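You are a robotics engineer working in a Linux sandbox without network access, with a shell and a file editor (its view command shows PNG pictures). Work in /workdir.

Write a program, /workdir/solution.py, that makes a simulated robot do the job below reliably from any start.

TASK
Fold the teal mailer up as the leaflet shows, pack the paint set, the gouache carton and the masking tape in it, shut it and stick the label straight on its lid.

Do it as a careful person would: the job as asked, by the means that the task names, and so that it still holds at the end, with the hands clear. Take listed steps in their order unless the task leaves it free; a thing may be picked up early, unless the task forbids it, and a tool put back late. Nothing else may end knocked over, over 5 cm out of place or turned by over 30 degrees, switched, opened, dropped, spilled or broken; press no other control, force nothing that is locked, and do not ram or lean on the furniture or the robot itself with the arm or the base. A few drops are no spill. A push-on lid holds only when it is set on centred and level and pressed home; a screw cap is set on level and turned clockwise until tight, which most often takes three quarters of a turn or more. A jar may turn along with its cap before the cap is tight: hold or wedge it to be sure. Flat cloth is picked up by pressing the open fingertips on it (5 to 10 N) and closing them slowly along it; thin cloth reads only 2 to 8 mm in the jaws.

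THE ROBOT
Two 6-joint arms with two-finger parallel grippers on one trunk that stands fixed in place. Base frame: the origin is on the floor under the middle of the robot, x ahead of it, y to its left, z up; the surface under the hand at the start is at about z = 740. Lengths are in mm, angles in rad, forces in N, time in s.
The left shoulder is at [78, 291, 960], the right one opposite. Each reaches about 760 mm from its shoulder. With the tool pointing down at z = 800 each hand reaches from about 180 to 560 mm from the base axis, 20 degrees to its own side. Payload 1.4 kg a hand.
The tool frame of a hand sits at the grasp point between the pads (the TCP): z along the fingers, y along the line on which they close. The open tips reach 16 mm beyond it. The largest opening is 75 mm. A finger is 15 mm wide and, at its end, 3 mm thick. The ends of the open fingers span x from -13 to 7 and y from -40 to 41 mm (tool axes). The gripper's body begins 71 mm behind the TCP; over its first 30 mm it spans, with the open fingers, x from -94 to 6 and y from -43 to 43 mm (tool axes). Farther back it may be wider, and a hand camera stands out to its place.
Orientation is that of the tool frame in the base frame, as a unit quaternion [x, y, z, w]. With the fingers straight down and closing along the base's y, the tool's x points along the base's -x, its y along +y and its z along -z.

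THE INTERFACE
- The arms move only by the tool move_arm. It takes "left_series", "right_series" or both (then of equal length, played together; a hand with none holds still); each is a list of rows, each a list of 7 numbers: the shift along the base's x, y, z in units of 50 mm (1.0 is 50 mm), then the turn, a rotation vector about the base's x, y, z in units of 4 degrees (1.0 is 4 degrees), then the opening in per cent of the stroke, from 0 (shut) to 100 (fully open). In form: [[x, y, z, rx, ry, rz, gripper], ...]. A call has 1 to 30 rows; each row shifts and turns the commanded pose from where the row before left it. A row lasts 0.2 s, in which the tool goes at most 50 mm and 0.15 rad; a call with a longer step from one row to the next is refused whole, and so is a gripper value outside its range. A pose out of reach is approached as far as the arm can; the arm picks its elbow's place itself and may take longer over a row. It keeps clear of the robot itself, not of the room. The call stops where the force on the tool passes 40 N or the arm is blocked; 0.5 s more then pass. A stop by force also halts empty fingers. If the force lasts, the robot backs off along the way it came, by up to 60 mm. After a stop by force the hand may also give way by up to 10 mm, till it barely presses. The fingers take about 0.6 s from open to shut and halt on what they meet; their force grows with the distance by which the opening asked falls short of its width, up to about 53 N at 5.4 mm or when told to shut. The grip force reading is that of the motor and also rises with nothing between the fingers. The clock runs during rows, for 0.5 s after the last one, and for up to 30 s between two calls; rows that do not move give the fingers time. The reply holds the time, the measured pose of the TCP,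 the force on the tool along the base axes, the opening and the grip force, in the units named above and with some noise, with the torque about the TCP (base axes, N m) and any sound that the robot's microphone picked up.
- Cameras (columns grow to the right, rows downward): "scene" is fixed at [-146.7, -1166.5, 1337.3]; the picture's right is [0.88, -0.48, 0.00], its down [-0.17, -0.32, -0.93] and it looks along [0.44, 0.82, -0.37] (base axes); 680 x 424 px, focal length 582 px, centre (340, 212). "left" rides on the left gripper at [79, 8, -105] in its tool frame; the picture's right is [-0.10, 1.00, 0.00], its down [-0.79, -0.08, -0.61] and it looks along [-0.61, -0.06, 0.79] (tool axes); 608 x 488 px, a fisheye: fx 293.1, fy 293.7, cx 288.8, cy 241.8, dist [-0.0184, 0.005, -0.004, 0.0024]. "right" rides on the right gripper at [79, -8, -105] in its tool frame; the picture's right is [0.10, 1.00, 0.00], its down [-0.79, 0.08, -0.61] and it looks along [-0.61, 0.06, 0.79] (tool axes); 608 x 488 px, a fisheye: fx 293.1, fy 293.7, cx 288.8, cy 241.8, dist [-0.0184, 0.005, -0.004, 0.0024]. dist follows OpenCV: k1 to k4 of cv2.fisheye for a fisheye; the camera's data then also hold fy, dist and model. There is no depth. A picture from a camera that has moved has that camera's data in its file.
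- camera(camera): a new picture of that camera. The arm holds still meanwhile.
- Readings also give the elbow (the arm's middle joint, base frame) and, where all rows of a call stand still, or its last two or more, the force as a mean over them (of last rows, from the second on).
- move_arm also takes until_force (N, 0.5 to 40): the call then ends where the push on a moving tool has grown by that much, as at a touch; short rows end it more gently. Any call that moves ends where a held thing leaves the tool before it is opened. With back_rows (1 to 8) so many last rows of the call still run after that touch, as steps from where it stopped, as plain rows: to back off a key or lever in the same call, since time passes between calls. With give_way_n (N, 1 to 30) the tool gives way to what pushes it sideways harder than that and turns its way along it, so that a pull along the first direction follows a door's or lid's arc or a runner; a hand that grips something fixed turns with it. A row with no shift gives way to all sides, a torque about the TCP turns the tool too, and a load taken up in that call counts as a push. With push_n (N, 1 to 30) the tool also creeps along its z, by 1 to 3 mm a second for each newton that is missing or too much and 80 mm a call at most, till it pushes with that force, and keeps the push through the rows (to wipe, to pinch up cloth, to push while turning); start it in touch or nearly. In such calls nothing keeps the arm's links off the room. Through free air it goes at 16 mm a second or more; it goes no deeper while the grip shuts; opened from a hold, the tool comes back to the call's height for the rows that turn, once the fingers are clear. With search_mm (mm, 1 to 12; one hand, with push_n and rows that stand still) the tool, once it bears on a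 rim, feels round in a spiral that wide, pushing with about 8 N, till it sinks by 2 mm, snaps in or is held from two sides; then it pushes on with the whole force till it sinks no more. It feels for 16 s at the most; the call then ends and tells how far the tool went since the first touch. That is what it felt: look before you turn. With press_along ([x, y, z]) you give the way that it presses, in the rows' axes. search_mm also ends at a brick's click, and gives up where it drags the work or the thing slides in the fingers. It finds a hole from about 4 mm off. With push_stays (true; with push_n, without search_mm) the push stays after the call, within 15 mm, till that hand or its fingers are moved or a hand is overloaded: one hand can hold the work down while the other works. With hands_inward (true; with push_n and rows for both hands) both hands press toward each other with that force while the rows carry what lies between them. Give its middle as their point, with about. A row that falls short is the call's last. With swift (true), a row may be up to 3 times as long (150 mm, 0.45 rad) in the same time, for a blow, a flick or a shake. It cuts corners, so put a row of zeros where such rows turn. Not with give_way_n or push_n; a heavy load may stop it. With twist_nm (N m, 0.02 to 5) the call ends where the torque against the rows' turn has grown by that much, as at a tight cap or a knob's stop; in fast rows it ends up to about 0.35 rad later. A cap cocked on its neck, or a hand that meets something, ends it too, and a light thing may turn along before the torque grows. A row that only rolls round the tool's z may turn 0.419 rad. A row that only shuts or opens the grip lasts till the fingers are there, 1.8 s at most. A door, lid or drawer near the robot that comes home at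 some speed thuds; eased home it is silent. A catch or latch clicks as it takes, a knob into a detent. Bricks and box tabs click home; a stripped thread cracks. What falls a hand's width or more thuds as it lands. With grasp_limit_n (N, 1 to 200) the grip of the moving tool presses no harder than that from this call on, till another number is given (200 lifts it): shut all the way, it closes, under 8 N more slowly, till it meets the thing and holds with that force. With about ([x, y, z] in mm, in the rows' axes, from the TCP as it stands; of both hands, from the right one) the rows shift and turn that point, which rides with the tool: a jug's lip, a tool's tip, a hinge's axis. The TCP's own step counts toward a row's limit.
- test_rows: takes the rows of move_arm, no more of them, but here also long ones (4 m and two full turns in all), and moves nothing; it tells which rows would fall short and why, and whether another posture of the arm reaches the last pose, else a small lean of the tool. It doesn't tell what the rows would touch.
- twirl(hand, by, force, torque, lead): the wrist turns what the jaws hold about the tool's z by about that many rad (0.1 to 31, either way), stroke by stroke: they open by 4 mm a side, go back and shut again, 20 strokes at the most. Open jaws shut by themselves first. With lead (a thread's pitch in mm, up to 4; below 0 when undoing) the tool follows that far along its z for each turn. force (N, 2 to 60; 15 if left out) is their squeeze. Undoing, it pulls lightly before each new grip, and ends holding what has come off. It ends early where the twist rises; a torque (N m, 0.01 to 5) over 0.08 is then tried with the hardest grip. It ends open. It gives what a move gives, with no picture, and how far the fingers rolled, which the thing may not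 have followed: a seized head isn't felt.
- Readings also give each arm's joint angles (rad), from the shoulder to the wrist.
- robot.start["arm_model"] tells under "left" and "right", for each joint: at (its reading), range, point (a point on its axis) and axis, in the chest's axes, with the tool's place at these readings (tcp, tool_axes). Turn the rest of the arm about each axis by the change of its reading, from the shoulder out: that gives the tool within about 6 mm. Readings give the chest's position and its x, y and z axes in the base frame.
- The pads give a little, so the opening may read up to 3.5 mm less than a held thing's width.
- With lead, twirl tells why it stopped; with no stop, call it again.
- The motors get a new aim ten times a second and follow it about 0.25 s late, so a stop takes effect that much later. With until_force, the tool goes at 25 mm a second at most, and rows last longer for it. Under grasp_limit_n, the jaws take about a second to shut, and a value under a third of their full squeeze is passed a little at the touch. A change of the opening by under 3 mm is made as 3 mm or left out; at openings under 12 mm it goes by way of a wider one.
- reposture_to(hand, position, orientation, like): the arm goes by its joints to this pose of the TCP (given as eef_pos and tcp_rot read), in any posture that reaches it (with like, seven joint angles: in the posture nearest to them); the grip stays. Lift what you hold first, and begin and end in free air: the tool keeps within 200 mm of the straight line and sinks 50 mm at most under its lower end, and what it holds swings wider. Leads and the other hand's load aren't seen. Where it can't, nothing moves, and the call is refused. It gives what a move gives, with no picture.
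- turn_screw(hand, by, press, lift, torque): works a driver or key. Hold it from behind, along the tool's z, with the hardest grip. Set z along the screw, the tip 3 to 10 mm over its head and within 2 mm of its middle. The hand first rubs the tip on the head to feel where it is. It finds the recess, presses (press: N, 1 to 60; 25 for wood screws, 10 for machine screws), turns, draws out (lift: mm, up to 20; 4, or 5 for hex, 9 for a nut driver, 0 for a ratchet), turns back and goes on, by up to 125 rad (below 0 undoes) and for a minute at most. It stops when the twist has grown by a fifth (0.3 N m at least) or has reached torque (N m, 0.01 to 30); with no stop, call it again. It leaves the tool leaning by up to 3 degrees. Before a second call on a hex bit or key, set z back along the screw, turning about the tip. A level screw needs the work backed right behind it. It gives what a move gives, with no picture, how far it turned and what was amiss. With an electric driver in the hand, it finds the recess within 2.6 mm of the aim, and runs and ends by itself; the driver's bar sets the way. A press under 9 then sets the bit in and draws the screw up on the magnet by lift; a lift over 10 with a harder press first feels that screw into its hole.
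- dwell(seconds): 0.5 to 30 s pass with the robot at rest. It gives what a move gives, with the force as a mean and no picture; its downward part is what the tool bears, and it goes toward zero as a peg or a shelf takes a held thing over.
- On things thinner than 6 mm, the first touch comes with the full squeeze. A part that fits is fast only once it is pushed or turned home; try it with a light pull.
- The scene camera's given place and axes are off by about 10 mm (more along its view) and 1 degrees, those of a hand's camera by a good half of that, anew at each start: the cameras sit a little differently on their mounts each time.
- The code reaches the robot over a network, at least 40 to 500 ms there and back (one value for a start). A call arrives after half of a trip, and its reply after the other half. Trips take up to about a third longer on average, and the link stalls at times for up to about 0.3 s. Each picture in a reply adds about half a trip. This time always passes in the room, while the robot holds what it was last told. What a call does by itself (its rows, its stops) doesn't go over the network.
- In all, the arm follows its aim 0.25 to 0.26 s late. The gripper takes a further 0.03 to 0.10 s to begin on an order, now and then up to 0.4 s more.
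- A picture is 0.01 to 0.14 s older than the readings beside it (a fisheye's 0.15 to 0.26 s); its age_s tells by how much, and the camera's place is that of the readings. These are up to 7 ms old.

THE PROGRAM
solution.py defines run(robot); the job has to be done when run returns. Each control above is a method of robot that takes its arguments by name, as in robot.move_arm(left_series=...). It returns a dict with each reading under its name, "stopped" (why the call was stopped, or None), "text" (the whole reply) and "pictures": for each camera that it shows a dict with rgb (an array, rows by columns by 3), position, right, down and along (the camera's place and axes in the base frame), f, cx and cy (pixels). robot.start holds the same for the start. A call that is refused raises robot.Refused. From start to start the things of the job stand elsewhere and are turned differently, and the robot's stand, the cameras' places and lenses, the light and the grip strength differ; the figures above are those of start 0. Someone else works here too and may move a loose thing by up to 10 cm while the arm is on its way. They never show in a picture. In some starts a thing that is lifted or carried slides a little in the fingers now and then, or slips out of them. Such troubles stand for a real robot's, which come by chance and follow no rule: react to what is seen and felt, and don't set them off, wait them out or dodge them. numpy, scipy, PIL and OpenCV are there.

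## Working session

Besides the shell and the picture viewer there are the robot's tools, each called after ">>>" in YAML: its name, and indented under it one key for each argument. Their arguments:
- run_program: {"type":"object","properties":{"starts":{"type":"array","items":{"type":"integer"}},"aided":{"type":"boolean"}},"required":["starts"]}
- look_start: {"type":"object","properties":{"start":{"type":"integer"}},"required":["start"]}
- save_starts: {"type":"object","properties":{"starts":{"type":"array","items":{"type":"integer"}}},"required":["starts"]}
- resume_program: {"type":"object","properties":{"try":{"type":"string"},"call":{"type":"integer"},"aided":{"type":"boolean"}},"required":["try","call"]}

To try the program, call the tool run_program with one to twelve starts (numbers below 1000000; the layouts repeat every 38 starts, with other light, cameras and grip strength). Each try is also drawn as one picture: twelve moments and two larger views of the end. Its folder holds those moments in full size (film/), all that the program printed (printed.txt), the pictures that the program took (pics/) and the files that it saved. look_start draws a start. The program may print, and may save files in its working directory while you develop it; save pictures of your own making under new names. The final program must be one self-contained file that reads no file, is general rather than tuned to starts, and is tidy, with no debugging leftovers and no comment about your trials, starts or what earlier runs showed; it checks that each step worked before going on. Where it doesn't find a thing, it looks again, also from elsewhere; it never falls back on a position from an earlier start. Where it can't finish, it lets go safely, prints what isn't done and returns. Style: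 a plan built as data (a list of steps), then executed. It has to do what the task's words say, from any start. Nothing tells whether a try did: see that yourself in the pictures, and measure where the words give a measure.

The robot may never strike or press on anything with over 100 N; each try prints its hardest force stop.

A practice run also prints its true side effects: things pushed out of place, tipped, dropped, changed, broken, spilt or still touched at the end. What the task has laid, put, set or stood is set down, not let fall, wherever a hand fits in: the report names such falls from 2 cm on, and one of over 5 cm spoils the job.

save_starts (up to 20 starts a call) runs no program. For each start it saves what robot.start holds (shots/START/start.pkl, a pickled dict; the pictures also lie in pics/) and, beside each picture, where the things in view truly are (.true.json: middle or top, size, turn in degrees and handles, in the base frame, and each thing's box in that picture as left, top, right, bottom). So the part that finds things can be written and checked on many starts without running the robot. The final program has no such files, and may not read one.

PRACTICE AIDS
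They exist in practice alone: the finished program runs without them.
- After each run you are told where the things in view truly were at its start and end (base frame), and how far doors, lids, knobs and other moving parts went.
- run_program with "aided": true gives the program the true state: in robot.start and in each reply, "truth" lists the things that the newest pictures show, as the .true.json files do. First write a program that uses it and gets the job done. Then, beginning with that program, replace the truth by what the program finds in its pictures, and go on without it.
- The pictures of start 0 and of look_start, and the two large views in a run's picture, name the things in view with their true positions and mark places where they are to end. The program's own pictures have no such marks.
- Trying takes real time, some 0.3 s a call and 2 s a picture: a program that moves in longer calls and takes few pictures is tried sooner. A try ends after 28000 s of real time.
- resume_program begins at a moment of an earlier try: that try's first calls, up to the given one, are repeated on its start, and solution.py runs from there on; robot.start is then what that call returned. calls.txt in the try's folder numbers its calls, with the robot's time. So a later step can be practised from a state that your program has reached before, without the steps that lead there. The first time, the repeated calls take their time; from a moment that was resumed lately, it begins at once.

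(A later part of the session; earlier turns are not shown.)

```bash
cd /workdir/v2 && cat c3.py c4.py c5.py
```

```text
# ---------------------------------------------------------------- the mailer

BOARD = 3.0
SIDES = (1, -1)


def die_cut():
    """name: (parent, a point of the crease, the way from the crease to the free edge, outline), lying flat."""
    def whole(half):
        return half + [(-x, y) for x, y in half[::-1]]

    notch = [(5.5, -101.6), (9.5, -105.5), (10.9, -111)]
    panels = {
        'base': (None, None, None, whole([(93.2, -56.5), (93.2, 56.5)])),
        'front': ('base', (0, -56.5), (0, -1), whole(notch + [(89.9, -111), (89.9, -56.5)])),
        'back': ('base', (0, 56.5), (0, 1), whole([(89.9, 56.5), (89.9, 111.7)])),
        'lid': ('back', (0, 111.7), (0, 1), whole([(82, 111.7), (82, 221)])),
        'flap': ('lid', (0, 221), (0, 1), whole([(77, 221), (77, 248), (74.5, 258), (68.5, 264), (60, 267.5)])),
    }
    ear = [(89.9, 59), (137.7, 59), (141.9, 63.5), (141.9, 93.3), (117.5, 107.3), (89.9, 109.4)]
    wing = [(82, 113), (89.9, 115.5), (103, 123), (112, 133.5), (127.5, 159.5), (127.5, 198), (82, 213.5)]
    for s in SIDES:
        for name, parent, outline in (
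                ('front ear', 'front', [(x, -y) for x, y in ear]), ('back ear', 'back', ear), ('wing', 'lid', wing),
                ('outer', 'base', [(93.2, -57), (148.3, -57), (148.3, 57), (93.2, 57)]),
                ('top', ('outer', s), [(148.3, -53.8), (155.1, -53.8), (155.1, 53.8), (148.3, 53.8)]),
                ('inner', ('top', s), [(155.1, -53.8), (208, -50.4), (208, 50.4), (155.1, 53.8)])):
            panels[name, s] = (parent, (s * outline[0][0], 0), (s, 0), [(s * x, y) for x, y in outline])
    return panels


PANELS = die_cut()


def panel_pose(name, angles):
    """Carries points of the flat blank to where they lie with the creases at these angles."""
    parent, point, out, _ = PANELS[name]
    if parent is None:
        return np.eye(4)
    crease = about(np.r_[point, BOARD / 2], turn((out[1], -out[0], 0), angles.get(name, 0)))
    return panel_pose(parent, angles) @ crease


def rim(outline, step=6.0):
    """Points round an outline, and for each the way on and whether it lies well inside a straight edge."""
    points, ways, plain = [], [], []
    for a, b in zip(np.array(outline, float), np.roll(outline, -1, 0)):
        n = math.ceil(norm(b - a) / step)
        points += [np.r_[a + (b - a) * k / n, 0] for k in range(n)]
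        ways += [np.r_[unit(b - a), 0]] * n
        plain += [False] + [True] * (n - 1)
    return np.array(points), np.array(ways), np.array(plain)


RIMS = {name: rim(panel[3]) for name, panel in PANELS.items()}


def colours(rgb):
    """Which of these colours are the mailer's teal, and which the table's wood."""
    r, g, b = np.moveaxis(np.asarray(rgb, np.float32), -1, 0)
    teal = ((g - r) / (g + r + 20) > 0.14) & (g > 0.72 * b)
    return teal, ((r - b) / (r + b + 20) > 0.06) & (r > 70)


def cover(picture, T, angles, zoom=1):
    """The part of a picture that the mailer covers, seen from the pose T in its frame."""
    mask = np.zeros(np.array(picture.rgb.shape[:2]) * zoom, np.uint8)
    for name, (points, _, _) in RIMS.items():
        P = panel_pose(name, angles)
        for z in np.linspace(0, BOARD, 1 + 2 * zoom):
            uv = (picture.project(apply(P, points + Z * z), T) + 0.5) * zoom - 0.5
            cv2.fillPoly(mask, [np.clip(uv * 16, -1e6, 1e6).round().astype(np.int32)], 1, shift=4)
    return mask


def silhouette(picture, T, angles):
    """Points of the panels that bound the mailer in a picture: {name: points}, their pixels and normals."""
    mask = cover(picture, T, angles, 2)

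    def covered(uv):
        u, v = np.clip((uv * 2 + 0.5).round().astype(int), 0, np.array(mask.shape[::-1]) - 1).T
        return mask[v, u] > 0

    found, pixels, normals = {}, [], []
    for name, (points, ways, plain) in RIMS.items():
        P, points, ways = panel_pose(name, angles), points[plain], ways[plain]
        low, high = (picture.project(apply(P, points + Z * z), T) for z in (0, BOARD))
        along = picture.project(apply(P, points + ways), T) - low
        normal = along[:, ::-1] * [1, -1] / (norm(along, axis=1, keepdims=True) + 1e-9)
        points, low, high, normal = np.r_[points, points], np.r_[low, low], np.r_[high, high], np.r_[normal, -normal]
        upper = ((high - low) * normal).sum(1, keepdims=True) > 0
        uv = np.where(upper, high, low)
        keep = covered(uv - 2.5 * normal) & ~covered(uv + 1.2 * normal) & ~covered(uv + 5 * normal)
        found[name] = (points + upper * Z * BOARD)[keep]
        pixels.append(uv[keep])
        normals.append(normal[keep])
    return found, np.concatenate(pixels), np.concatenate(normals)


def find_edges(picture, pixels, normals, reach):
    """How far along each normal teal gives way to the table, and whether it does."""
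    t = np.arange(-reach - 4, reach + 4.01, 0.5)
    rgb = picture.sample(pixels[:, None] + t[:, None] * normals[:, None])
    (teal, wood), red = colours(rgb), rgb[..., 0]
    k, rows = np.arange(8, len(t) - 8), np.arange(len(pixels))
    rise = red[:, k + 1] + red[:, k + 2] - red[:, k - 1] - red[:, k - 2]
    rise *= (teal[:, k - 8] | teal[:, k - 5]) & wood[:, k + 6] & (red[:, k + 6] > 1.4 * red[:, k - 6])
    rise *= 1 - 0.3 * np.abs(t[k]) / reach
    best = rise.argmax(1) + 8
    near = red[rows[:, None], best[:, None] + np.arange(-6, 7)]
    low, high = near[:, :5].min(1, keepdims=True), near[:, -2:].mean(1, keepdims=True)
    share = np.clip((near - low) / np.maximum(high - low, 1), 0, 1)
    return t[best] + 0.5 * (6.5 - share.sum(1)), rise.max(1) > 15


def fit_silhouette(pictures, frame, angles, free=(), slack=(1.0, 0.2), reaches=(24, 14, 8, 4, 2)):
    """Fits the mailer's frame and the free creases to pictures whose cameras may be off by slack (mm, degrees).

    Gives the frame, the angles, the cameras' poses in that frame and the number of edge points that agree.
    """
    spread = np.r_[30, 30, 8, [25] * len(free), np.tile(np.repeat(slack, 3), len(pictures))]
    x, errors = np.zeros(len(spread)), np.zeros(0)

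    def state(x):
        F = nudged(frame, [x[0], x[1], 0, 0, 0, x[2]])
        bent = {**angles, **{name: angles.get(name, 0) + d for name, d in zip(free, x[3:])}}
        return F, bent, [inv(F) @ nudged(p.pose, d) for p, d in zip(pictures, x[3 + len(free):].reshape(-1, 6))]

    for reach in reaches:
        _, bent, cameras = state(x)
        matches = []
        for picture, T in zip(pictures, cameras):
            points, pixels, normals = silhouette(picture, T, bent)
            offsets, good = find_edges(picture, pixels, normals, reach) if len(pixels) else (pixels[:, 0], [])
            matches.append((points, pixels + normals * offsets[:, None], normals, good))

        def misfit(x):
            _, bent, cameras = state(x)
            poses, out = {name: panel_pose(name, bent) for name in PANELS}, []
            for picture, T, (points, pixels, normals, good) in zip(pictures, cameras, matches):
                places = np.concatenate([apply(poses[name], p) for name, p in points.items()])
                out.append(((picture.project(places, T) - pixels) * normals).sum(1)[good])
            return np.concatenate(out)

        errors = misfit(x)
        if len(errors) < 12:
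            break
        J = np.array([(misfit(x + 0.05 * e) - errors) / 0.05 for e in np.eye(len(x))]).T
        for _ in range(6):
            scale = max(0.5, 1.5 * np.median(np.abs(errors)))
            W = J.T / (1 + (errors / (2 * scale)) ** 2) / 4
            step = -np.linalg.solve(W @ J + np.diag(spread ** -2.0), W @ errors + x / spread ** 2)
            x, errors = x + step, errors + J @ step
    return (*state(x), int((np.abs(errors) < 1).sum()))


def find_blank(picture):
    """The flat blank's frame as one picture suggests it, by matching its shape to a view from above."""
    cell = 6.0
    xs, ys = np.arange(-100, 950, cell), np.arange(-650, 650, cell)
    grid = np.stack([*np.meshgrid(xs, ys), np.full((len(ys), len(xs)), TABLE)], -1)
    teal, wood = colours(picture.sample(picture.project(grid)))
    votes, best = np.float32(teal) - np.float32(wood), (0, None)
    for yaw in range(0, 360, 4):
        shape = np.zeros((101, 101), np.float32)
        for points, _, _ in RIMS.values():
            cv2.fillPoly(shape, [((points @ turn(Z, yaw).T)[:, :2] / cell + 50).round().astype(np.int32)], 1)
        shape = 2 * shape - cv2.dilate(shape, np.ones((13, 13)))
        _, score, _, (i, j) = cv2.minMaxLoc(cv2.filter2D(votes, -1, shape, borderType=cv2.BORDER_CONSTANT))
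        best = max(best, (score, on_table(xs[i], ys[j], yaw)), key=lambda b: b[0])
    return best[1]


def best_angle(picture, frame, angles, name, choices):
    """The angle of one crease at which the mailer covers the most teal and the least table in a picture."""
    teal, wood = colours(picture.rgb)
    votes, T = np.int8(teal) - np.int8(wood), inv(frame) @ picture.pose
    return max(choices, key=lambda angle: votes[cover(picture, T, {**angles, name: angle}) > 0].sum())


# ---------------------------------------------------------------- calibration

FIT_SPREAD = np.array([1.5, 2, 2, 4, 3, 3, 30, 30, 30, 0.5, 1, 0.5, 4, 4, 4, 1.5, 1.5, 1.5])

# Views of the blank: the hand's aim, then its place outward, inward and up from the blank's middle.
SURVEY_VIEWS = [
    ((0, 0, 180), (-70, 0, 170)), ((0, 0, 180), (-120, -30, 120)), ((40, 35, 220), (0, 0, 110)),
    ((70, 40, 150), (-20, 20, 110)), ((0, 15, 110), (-20, 30, 110)), ((-70, 35, 200), (-30, 0, 110)),
    ((0, 20, 260), (-20, -30, 110)), ((50, 45, 290), (-10, 0, 110)), ((0, 30, 180), (30, 0, 100)),
]


class Survey:
    """Fits the kinematics of both arms to views of the blank, which may have been moved between them."""

    def __init__(self, rig):
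        self.arms, self.views, self.frames = rig.arms, [], []
        self.first = [(arm.q, arm.reading[:3, 3]) for arm in self.arms]

    def add(self, arm, camera, frame, moved):
        """Takes in a view; camera is its pose in the blank's frame. Gives the blank's frame."""
        if moved or not self.frames:
            self.frames.append(frame)
        self.views.append((arm, arm.loaded(), camera, len(self.frames) - 1, arm.target + arm.trim - arm.q))
        x = np.concatenate([arm.fit for arm in self.arms] + [np.zeros(3 * len(self.frames))])
        self.frames = self.adopt(least_squares(self.misfit, x, loss='soft_l1', f_scale=2, max_nfev=12).x)
        return self.frames[-1]

    def adopt(self, x):
        for arm, fit in zip(self.arms, x[:36].reshape(2, 18)):
            arm.adopt(fit)
        return [nudged(F, [a, b, 0, 0, 0, c]) for F, (a, b, c) in zip(self.frames, x[36:].reshape(-1, 3))]

    def misfit(self, x):
        frames, out = self.adopt(x), [x[:36] / np.tile(FIT_SPREAD, 2), x[36:] / 100]
        for arm, q, camera, k, _ in self.views:
            d, w = difference(arm.actual(q)[0], frames[k] @ camera @ inv(arm.mount))
            out += [d / 0.8, w * 330]
        out += [(arm.actual(q)[0][:3, 3] - p) / 10 for arm, (q, p) in zip(self.arms, self.first)]
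        return np.concatenate(out)

    def trim(self, arm):
        """Makes up for the steady part of the joints' lag behind their commands."""
        views = [view for view in self.views if view[0] is arm][1:]
        jacobians = [arm.actual(view[1])[1] * np.repeat([1, 100], 3)[:, None] for view in views]
        normal = sum(J.T @ J for J in jacobians) + 100 ** 2 * np.eye(6)
        arm.trim = np.linalg.solve(normal, sum(J.T @ J @ view[4] for J, view in zip(jacobians, views)))


def shoulder(arm):
    """The foot of the axis that the arm swings about."""
    return np.r_[arm.points[0, :2], TABLE]


def heading(d):
    return math.degrees(math.atan2(d[1], d[0]))


def parking(arm):
    return pose([270, arm.side * 330, TABLE + 220], aim(0, 0, 180))


# ---------------------------------------------------------------- the job

class Mailer:
    """Where the mailer is taken to lie, and how far each of its creases is taken to be bent."""

    def __init__(self):
        self.frame, self.angles = None, {}


class Job:
    def __init__(self, robot):
        self.rig, self.mailer = Rig(robot), Mailer()
        self.survey = Survey(self.rig)

    def hands(self, side):
        """The hand on this side of the mailer and the other one, in a frame that has that side at +x."""
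        near, far = self.rig.arms[::-side]
        return Hand(self.rig, near, self.mailer, side), Hand(self.rig, far, self.mailer, side)

    def park(self, arm):
        start, end = arm.goal(), parking(arm)
        self.rig.travel(arm, [shifted(start, Z * max(0, TABLE + 150 - start[2, 3])), end])

    def view_blank(self, arm, picture):
        """Adds one picture of the flat blank to the survey."""
        known = sum(view[0] is arm for view in self.survey.views) >= 3
        frame, _, (camera,), count = fit_silhouette([picture], find_blank(picture), {}, (), (15, 3), (30, 20, 12, 6, 3, 2))
        if count >= 70:
            before = self.mailer.frame
            moved = before is None or norm(apply(frame, CORNERS) - apply(before, CORNERS), axis=1).max() > (15 if known else 70)
            self.mailer.frame = self.survey.add(arm, camera, frame, moved)

    def calibrate(self):
        rig = self.rig
        for arm in rig.arms:
            self.view_blank(arm, rig.look(arm))
        if self.mailer.frame is None:
            raise Trouble('the blank is not to be seen')
        for arm, other in (rig.arms, rig.arms[::-1]):
            self.park(other)
            for (toward, tilt, camera), (out, inward, up) in SURVEY_VIEWS:
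                middle = apply(self.mailer.frame, [0, 40, 0])
                middle[:2] = np.clip(middle[:2], [340, -130], [440, 130])
                way = heading(middle - shoulder(arm))
                T = pose(middle + bearing(way) * out + bearing(way - 90 * arm.side) * inward + Z * up,
                         aim(way - arm.side * toward, tilt, way - arm.side * camera))
                for _ in range(10):
                    if not arm.reaches(T):
                        T = shifted(T, -15 * bearing(way))
                rig.travel(arm, [T])
                self.view_blank(arm, rig.look(arm))
            self.survey.trim(arm)


CORNERS = np.array([[-208, 0, 0], [208, 0, 0], [0, 267, 0]])
```

```bash
cd /workdir/v2 && cat c6.py y1.py x19.py
```

```text
NOOKS = {'notch': ((0, -107, 0), (0, -1, 0))}
for s in SIDES:
    NOOKS['front', s] = ((s * 146, -59, 0), (s * 0.8, -0.6, 0))
    NOOKS['back', s] = ((s * 146, 59, 0), (s * 0.8, 0.6, 0))
    NOOKS['flap', s] = ((s * 84, 221, 0), (s * 0.8, 0.6, 0))
PAIRS = [pair[::k] for s in SIDES for k in SIDES
         for pair in ((('front', s), ('back', -s)), (('flap', s), ('front', -s)), (('flap', s), 'notch'))]


def standing(arm, p):
    """The tool pose with the shut fingertips standing at p, leaning only as far as the reach demands."""
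    d = (p - shoulder(arm))[:2]
    tilt = np.clip((norm(d) - 400) / 4.5, 0, 42)
    R = aim(heading(d), tilt, heading(-d) - 30 * arm.side)
    return pose(p + Z * 7 * sin(tilt) - R @ TIP, R)


def pair_score(pair,frames):
    P=np.array([apply(F,[NOOKS[k][0] for k in pair]) for F in frames]); r=np.hypot(P[...,0]-60,P[...,1]-[300,-300])
    return min((P[:,0,1]-P[:,1,1]).min(),230)-3*(np.maximum(r-520,0)+np.maximum(230-r,0)+np.maximum(285-P[...,0],0)).max(0).sum()


def carry(self, end, pair=None, squeeze=3.5, down=2):
    """Slides the blank to a new place between two fingertips that stand in opposite nooks of its outline."""
    rig, start = self.rig, self.mailer.frame
    frames = [blend(start, end, t) for t in np.linspace(0, 1, 6)]
    pair = pair or max(PAIRS, key=lambda p: pair_score(p, frames))
    seats, outs = (np.array([NOOKS[k][i] for k in pair], float) for i in (0, 1))
    inward = np.outer(SIDES, unit(seats[1] - seats[0]))

    def ways(*stops):
        return {arm: [(standing(arm, apply(F, seat + out * off + Z * z)), F[:3, :3] @ d * force - Z * down * (z == 0), 0)
                      for F, off, z, force in stops] for arm, seat, out, d in zip(rig.arms, seats, outs, inward)}

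    for arm, ((T, _, _),) in ways((start, 16, 40, 0)).items():
        arm.point, arm.grip = TIP, 0
        rig.travel(arm, [shifted(P, Z * max(0, TABLE + 110 - P[2, 3])) for P in (arm.goal(), T)] + [T])
    rig.move(ways((start, 16, 10, 0), (start, 16, 0, 0)), step=10, rest=1)
    rig.move(ways((start, 0, 0, squeeze)), step=6, rest=1)
    rig.move(ways(*[(F, 0, 0, squeeze) for F in frames[1:]]), step=15, rest=1)
    aimed = end
    for _ in range(3):
        tips, wanted = np.array([apply(arm.now(), TIP) for arm in rig.arms]), apply(end, seats)
        spin = turn(Z, wrap(heading(wanted[1] - wanted[0]) - heading(tips[1] - tips[0])))
        error = shifted(about(tips.mean(0), spin), (wanted - tips).mean(0) * [1, 1, 0])
        if norm(apply(error, tips) - tips, axis=1).max() < 4:
            break
        aimed = error @ aimed
        rig.move(ways((aimed, 0, 0, squeeze)), step=10, rest=1)
    rig.move(ways((end, 0, 0, 0), (end, 16, 2, 0), (end, 16, 50, 0)), step=15)
    self.mailer.frame = end
Job.carry = carry


def sight(self, arm, free=(), choices=None):
    picture, mailer = self.rig.look(arm), self.mailer
    angles = dict(mailer.angles)
    if choices is not None:
        angles[free[0]] = best_angle(picture, mailer.frame, angles, free[0], choices)
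    frame, angles, _, count = fit_silhouette([picture], mailer.frame, angles, free)
    say('sight', count, frame[:2, 3], round(yaw_of(frame), 1), {short(k): round(angles[k]) for k in free}, '|', SPY.state(True))
    if count >= 30:
        mailer.frame, mailer.angles = frame, angles
Job.sight = sight


def hold(self, hand, p, R, force, over=100, grip=0):
    hand.work_with(TIP)
    hand.go(np.r_[p, 14], R, over, grip=grip)
    hand.move((np.r_[p, BOARD], R, -Z), (np.r_[p, BOARD], R, np.array(force, float)), step=10, rest=1)
Job.hold = hold


def arc(crease, out, angle, r):
    """A point r from a crease on the outer face of a panel at this angle, the face's normal and the way up the panel."""
    up = bearing(out) * cos(angle) + Z * sin(angle)
    normal = Z * cos(angle) - bearing(out) * sin(angle)
    return np.r_[crease, BOARD / 2] + up * r - normal * BOARD / 2, normal, up


def pad(R, out, opening):
    """The end of the pad of the finger that lies toward a bearing."""
    return TIP + Y * np.sign(R[:, 1] @ bearing(out)) * opening / 2


def swing(self, hand, crease, out, stops, force, most, strut=0):
    """Pushes a panel round its crease through stops (angle, radius, tool axes), as hard as it takes.

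    Gives the angle that the fingertip came to while it was on the panel.
    """
    forces, reached = np.array([force, 0.0]), 0
    for k, (angle, r, R) in enumerate(stops + stops[-1:] * 4):
        p, *ways = arc(crease, out, angle, r)
        hand.move((p, R, (forces - [0, strut]) @ ways), step=max(6, r / 8))
        lag, ways = np.array(ways) @ (p - hand.tip()), np.array(ways) @ hand.axes().T
        note(angle, forces, lag)
        if strut and lag[1] > 2 * strut:
            break
        reached = angle - math.degrees(lag[0] / r)
        if k >= len(stops) - 1 and (lag[0] < 1.5 or forces[0] == most):
            break
        forces += np.clip(0.8 * np.linalg.solve(ways @ hand.arm.give() @ ways.T, lag), -2, 3)
        forces[0] = np.clip(forces[0], 0, most)
        forces[1] = np.clip(forces[1], -0.4 * forces[0], 0.4 * forces[0]) * (not strut)
    return reached
Job.swing = swing


def prise(self, hand, crease, out, width, R, push, top, opening=45):
    """Presses a pad against a panel's cut edge and takes it up by friction."""
    edge, _, n = arc(crease, out, 0, width)
    hand.work_with(pad(R, out, opening))
    hand.go(edge + n * 10 + Z * 10, R, 60, grip=opening)
    hand.move((edge + n * 9, R, -3 * Z), (edge, R, -3 * n - 3 * Z), (edge, R, -push * n - 3 * Z), step=4, rest=1)
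    hand.work_with(hand.point + R.T @ (edge - hand.tip()))
    reached = self.swing(hand, crease, out, [(a, width, R) for a in np.linspace(0, top, 6)[1:]], push / 6, push / 2, push)
    return reached
Job.prise = prise


def lean(inward, forward):
    """Tool axes with the camera to the front, pointing toward -x and toward +y by these angles."""
    return turn(Y, inward) @ aim(90, forward, 270)


def spot(name, angles, r, along):
    """A point r from a panel's crease on its outer face, the face's normal and the way up the panel."""
    _, point, out, _ = PANELS[name]
    P, out = panel_pose(name, angles), np.r_[out, 0]
    return apply(P, np.r_[point, 0] + out * r + np.abs(np.cross(out, Z)) * along), P[:3, 2], P[:3, :3] @ out
def front(j,peak=163):
    h,L=j.hands(1); c=(-26,-56.5)
    j.hold(L,[-26,18],aim(270,50,180),[0,-5,-25]); 
    say(j.prise(h,c,270,54.5,aim(90,9,180),14,28)); R=h.goal()[1]; h.move((h.tip(),R),([-26,-131,h.tip()[2]],R)); ck('pried')
    R=lambda a:aim(90,np.interp(a,[90,150],[28,45]),180)
    h.work_with(pad(R(0),270,20)); h.go(np.array([-26,-121,12.]),R(0),30,back=0,grip=20)
    h.move(([-26,-121,2],R(0),-3*Z),([-26,-107,2],R(0),5*Y-2*Z),step=4,rest=1)
    say(j.swing(h,c,270,[(a,r,R(a)) for a,r in ((15,49),(30,47),(45,44),(65,42),(85,42),(105,42),(122,42),(136,42),(146,43),(155,44),(peak,45))],3,24)); ck('f')
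    h.move(*[(arc(c,270,a,44)[0],R(a)) for a in (150,120,95,75)],([-26,-100,80],R(70)),step=12,rest=1)
    L.withdraw(60); j.park(L.arm); j.mailer.angles={'front':87,('front ear',1):-38,('front ear',-1):-38}; ck('front')
def back(j):
    h,L=j.hands(1); c=(0,56.5)
    j.hold(h,[0,-21],aim(90,11,180),[0,2,-20]); ck('held')
def back2(j):
    h,L=j.hands(1); c=(0,56.5)
    R=aim(270,14,180); say(j.prise(L,(0,95),90,172.5,R,5,38)); note(SPY.state(True)); L.move((L.tip(),R),(L.tip()+[0,50,-20],R)); ck('pried2')
    R=aim(270,35,180); L.work_with(pad(R,90,40)); L.go(np.array([0,280,10.]),R,60,grip=40)
    L.move(([0,280,5],R),([0,250,5],R),step=5,rest=1)
    if L.tip()[1]>258: raise Trouble('not under')
    L.move(*[(arc(c,90,a,r)[0],R,arc(c,90,a,r)[1]) for a,r in ((5,192),(15,190),(30,188),(45,186),(60,186),(75,186),(88,186))],step=25,rest=1)
    R=aim(270,35,180)
    L.move(*[(arc(c,90,a,r)[0],R) for a,r in ((65,190),(45,195),(42,250))],step=25,rest=1)
    ck('let')
    L.work_with(TIP); R=lambda a:aim(270,np.interp(a,[55,120],[72,40]),180)
    L.move(([0,290,70],R(50)),grip=0); L.move(([0,140,28],R(50)),(arc(c,90,45,46)[0],R(50)),step=15)
    f=j.swing(L,c,90,[(a,47,R(a)) for a in (60,75,90,105,115,125,133,140)],3,14); ck('147')
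    L.move(*[(arc(c,90,a,44)[0],R(a)) for a in (140,120,90,65)],([0,150,50],R(55)),([0,260,70],R(55)),step=12,rest=1)
    j.mailer.angles.update(back=74,lid=-12); h.withdraw(110); j.park(h.arm); ck('back')
PIN=np.array([-35,-56.5,32.]); PR=aim(0,25,180)
def slide(j,hand,end):
    m=j.mailer; hand.work_with(TIP); p,R=PIN,PR
    hand.go(p,R,260,back=45,grip=36); hand.move((p,R),grip=0,rest=4); m.angles['front']=90
    start=m.frame; stops=[]
    for t in np.linspace(0,1,5)[1:]:
        m.frame=blend(start,end,t); stops+=hand.way((p,R,-Z))[hand.arm]
    j.rig.move({hand.arm:stops},step=12,rest=2); hand.push(-15*Z)
def ear(j,near,side,wall,top=172):
    A=j.mailer.angles; name=wall+' ear'; y=1 if wall=='back' else -1; b0=A.get((name,side),0)
    near.work_with(TIP)
    def at(b,f=0):
        p,n,up=spot((name,1),{**A,(name,1):b},36,y*84)
        R=lean(np.interp(b,[30,160],[45,25]),np.interp(b,[60,140],[30,42])) if y>0 else lean(25,np.interp(b,[-50,40,100,155],[5,18,18,0]))
        return p-n*np.interp(b,[b0,b0+60],[14,6]),R,n*f
    p,R,_=at(b0-20); near.go(p+([40,0,0] if y>0 else [0,-12,0]),R,110,back=0,grip=0)
    near.move((p,R),*[at(b,np.interp(b,[0,170],[1,3])) for b in np.linspace(b0,top,8)],step=10,rest=2); note(SPY.state(True))
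    p,R,_=at(135); near.move(at(top),at(135),(p+[10,0,45],R),step=12,rest=1); A[name,side]=88
def drag(j,hand,side):
    hand.work_with(TIP); A=j.mailer.angles; wall=A['back']
    def at(a,f=0): return spot(('back ear',1),{'back':a,('back ear',1):90},31,56.5+15)[0]*[0,1,1]+[90,0,0],lean(0,np.interp(a,[60,90],[15,33])),-f*Z
    p,R,_=at(wall); hand.go(p+[7,0,0],R,110,back=50,grip=46)
    hand.move((p,R),grip=0,rest=7,grasp_limit_n=8)
    hand.move(at(wall,1),at((wall+90)/2,4),at(92,7),step=4,rest=1); hand.push(-7*Z,grasp_limit_n=200,rest=3); hand.push(-14*Z); A['back']=90
def stand(j,near):
    R=lean(0,16); near.work_with(TIP)
    near.go(np.array([45,-95,45.]),R,110,back=0,grip=0)
    near.move(([45,-85,42],R),([45,-62,42],R,3*Y),step=6,rest=2); near.move(([45,-62,42],R),([45,-80,42],R),([45,-90,80],R),step=8)
def chain(a,b,c,r,y=-10,name='inner'):
    return spot((name,1),{('outer',1):a,('top',1):b,('inner',1):c},r,y)
def fork(x,z,w,tilt,f=(0,0,0),y=-5,fw=28):
    R=lean(tilt,fw); return np.array([x,y,z])+w/2*np.array([cos(tilt),0,-sin(tilt)]),R,np.array(f,float),w
def scoop(a,b,c,tilt,force,d=20,y=-5):
    e,n,up=chain(a,b,c,53,y); s=max(a+b+c,99-tilt)
    back=np.array([cos(s),0,sin(s)]); return e-d*back-3*np.cross(back,Y),lean(tilt,25),n*force
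def under(j,side):
    near,far=j.hands(side); p,R=far.goal(); T=about(np.array([-93,0,0.]),turn(Y,-6))
    far.move((apply(T,p),T[:3,:3]@R,-6*Z),step=8,rest=2); Rn=lean(38,25)
    near.go(np.array([222,-5,14.]),Rn,110,back=20,grip=0)
    near.move(([222,-5,8],Rn),([192,-5,8],Rn,-X),step=5,rest=2)
    j.rig.move({**far.way((p,R,-14*Z)),**near.way(scoop(10,6,4,40,.7))},step=6,rest=2); ck('under')
    for s in ((22,11,6,44,1.2),(38,15,8,46,1.5),(55,18,8,46,1.5),(72,20,8,44,2),(88,22,9,42,2)): near.move(scoop(*s),step=8)
    ck('up')
def roll(j,side):
    near,far=j.hands(side)
    for s in ((70,80,45,36,(-2,0,-1)),(58,68,53,32,(-2.5,0,-2)),(52,58,48,24,(-3,0,-3)),(53,45,43,14,(-3,0,-4)),(57,35,38,6,(-3,0,-4)),(65,28,30,2,(-3,0,-4)),(75,26,20,0,(-2,0,-3)),(85,26,10,0,(-1,0,-1))):
        near.move(fork(*s),step=5,rest=1)
    near.move(fork(85,26,10,0)[:2],grip=0,rest=3); ck('shut')
def reach(h,p,R,push=ZERO,tol=2,most=4,n=3,**k):
    f=np.zeros(3); p=np.array(p,float)
    for _ in range(n):
        h.move((p,R,push+f),rest=1,**k); lag=p-h.tip()
        if norm(lag)<tol: break
        f=f+np.linalg.solve(h.axes().T@h.arm.give()@h.axes(),lag)*.8; f*=min(1,most/norm(f))
    return lag
def pinch(j,side,over=110):
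    _,h=j.hands(-side); h.go(PIN,PR,over,back=45,grip=36); h.move((PIN,PR),grip=0,rest=4); h.push(-15*Z); j.mailer.angles['front']=90
def unpinch(j,side):
    _,h=j.hands(-side); h.move((PIN,PR),step=8); h.move((PIN,PR),grip=36,rest=3); h.move((PIN+[-25,0,60],PR),(PIN+[-110,0,70],PR))
def under(j,side):
    near,far=j.hands(side); p,R=far.goal(); T=about(np.array([-93,0,0.]),turn(Y,-5))
    far.move((apply(T,p),T[:3,:3]@R,-6*Z),step=8,rest=2); Rn=lean(42,25)
    near.go(np.array([222,-5,16.]),Rn,110,back=20,grip=0)
    near.move(([222,-5,11],Rn),([196,-5,10],Rn),step=5,rest=1)
    j.rig.move({**far.way((p,R,-14*Z)),**near.way(scoop(10,6,4,42,.7))},step=6,rest=2); ck('under')
    for s in ((22,11,6,44,1.2),(38,15,8,46,1.5),(55,18,8,46,1.5),(72,20,8,44,2),(88,22,9,42,2)): near.move(scoop(*s),step=8)
    ck('up')
def roll(j,side):
    near,far=j.hands(side); R=lean(0,28)
    for s in ((70,80,45,36,(-2,0,-1)),(58,68,53,32,(-2.5,0,-2)),(52,58,48,24,(-3,0,-3)),(53,45,43,14,(-3,0,-4)),(57,33,38,6,(-3,0,-4)),(63,22,32,2,(-3,0,-4)),(68,13,30,0,(-2,0,-3))):
        near.move(fork(*s),step=5,rest=1)
    near.move(([90,-5,13],R,-2*Z),grip=0,rest=5); ck('shut')
    near.move(([88,-5,13],R),grip=36,rest=2); near.withdraw(70); near.move(([90,-5,72],R),grip=0,rest=3)
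    near.move(([90,-5,62],R,-2*Z),([90,-5,62],R,-8*Z),rest=2); near.move(([90,-5,62],R),([90,-15,78],R)); ck('latched')
WALL=np.array([90,-5,28.]); WR=lean(0,25)
def clamp(j,side):
    h,_=j.hands(side); h.go(WALL,WR,back=50,grip=40); h.move((WALL,WR),grip=0,rest=4); h.push(-12*Z)
def shove(j,hand,end):
    m=j.mailer; p,R=hand.goal(); start=m.frame; stops=[]
    for t in np.linspace(0,1,5):
        m.frame=blend(start,end,t); stops+=hand.way((p,R,-Z))[hand.arm]
    j.rig.move({hand.arm:stops},step=12,rest=2); hand.push(-12*Z)
def let_go(h,w=36,d=70): h.move(h.goal(),step=8); h.move(h.goal(),grip=w,rest=3); h.withdraw(d)
def topgrip(j,side):
    A=j.mailer.angles; _,h=j.hands(-side); p,n,up=spot('flap',A,18,-30); R=aim(0,25,180)
    h.go(p+n*1.5,R,260,back=50,grip=60); h.move((p+n*1.5,R),grip=0,rest=5)
    A['lid']=80-A['back']; A['flap']=10; q=spot('flap',A,18,-30)[0]-1.5*Y
    h.move((q,R),step=8,rest=1); h.push(-12*spot('lid',A,50,0)[2])
def stroke(hand,stops,force,most):
    forces=np.array([force,0.])
    for k,(p,n,u,R) in enumerate(stops+stops[-1:]*3):
        hand.move((p,R,forces@[n,u]),step=8); lag=np.array([n,u])@(p-hand.tip()); ways=np.array([n,u])@hand.axes().T; note(forces,lag)
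        if k>=len(stops)-1 and (lag[0]<1.5 or forces[0]==most): break
        forces+=np.clip(.8*np.linalg.solve(ways@hand.arm.give()@ways.T,lag),-2,3)
        forces[0]=np.clip(forces[0],0,most); forces[1]=np.clip(forces[1],-.4*forces[0],.4*forces[0])
def wing(j,side,top=172):
    near,far=j.hands(side); A=j.mailer.angles; near.work_with(TIP)
    def at(b):
        p,n,up=spot(('wing',1),{**A,('wing',1):b},35,111.7+66)
        return p-n*np.interp(b,[0,60,130,170],[10,4,4,0]),n,up,lean(np.interp(b,[30,160],[40,28]),np.interp(b,[20,140],[15,42]))
    p,n,_,R=at(0); near.go(p-n*12+[40,0,0],R,150,back=0,grip=0); near.move((p-n*12,R))
    stroke(near,[at(b) for b in (10,35,60,85,110,130,150,top)],2,6)
    near.move(*[at(b)[::3] for b in (top,150,120,85)],(at(85)[0]+[50,-10,20],at(85)[3]),step=12,rest=1); A['wing',side]=90
def flap(j,h):
    A=j.mailer.angles
    def at(a,f,push=0):
        p,n,up=spot('flap',{'back':A['back'],'lid':a-A['back'],'flap':f},18,-30); return p+1.5*n,turn(X,a+f-90)@aim(0,25,180),n*0
    h.move(h.goal(),step=8)
    for s in ((70,45),(50,85),(32,118),(20,140),(15,150)): h.move(at(*s),step=12); note(s)
    h.move(at(32,118),at(52,82),step=12,rest=1); let_go(h,40,70); A.update(lid=-38,flap=80)
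exec(open('/workdir/v2/y1.py').read())
def experiment(robot):
    j=begin(robot,'092','w1'); h,L=j.hands(1); cheat(); let_go(L,40,60); j.park(h.arm); L.go(np.array([-120,-40,170.]),lean(-10,20),back=0); cheat()
    clamp(j,-1); L=j.hands(-1)[0]; shove(j,L,on_table(375,20,-90)); let_go(L,40,60); L.go(np.array([200,-20,150.]),lean(25,10),back=0); cheat(); ck('c')
    topgrip(j,1); ck('t2'); cheat(); wing(j,-1); ck('w2'); clamp(j,-1); ck('cl'); flap(j,j.hands(-1)[1]); ck('flap')
```

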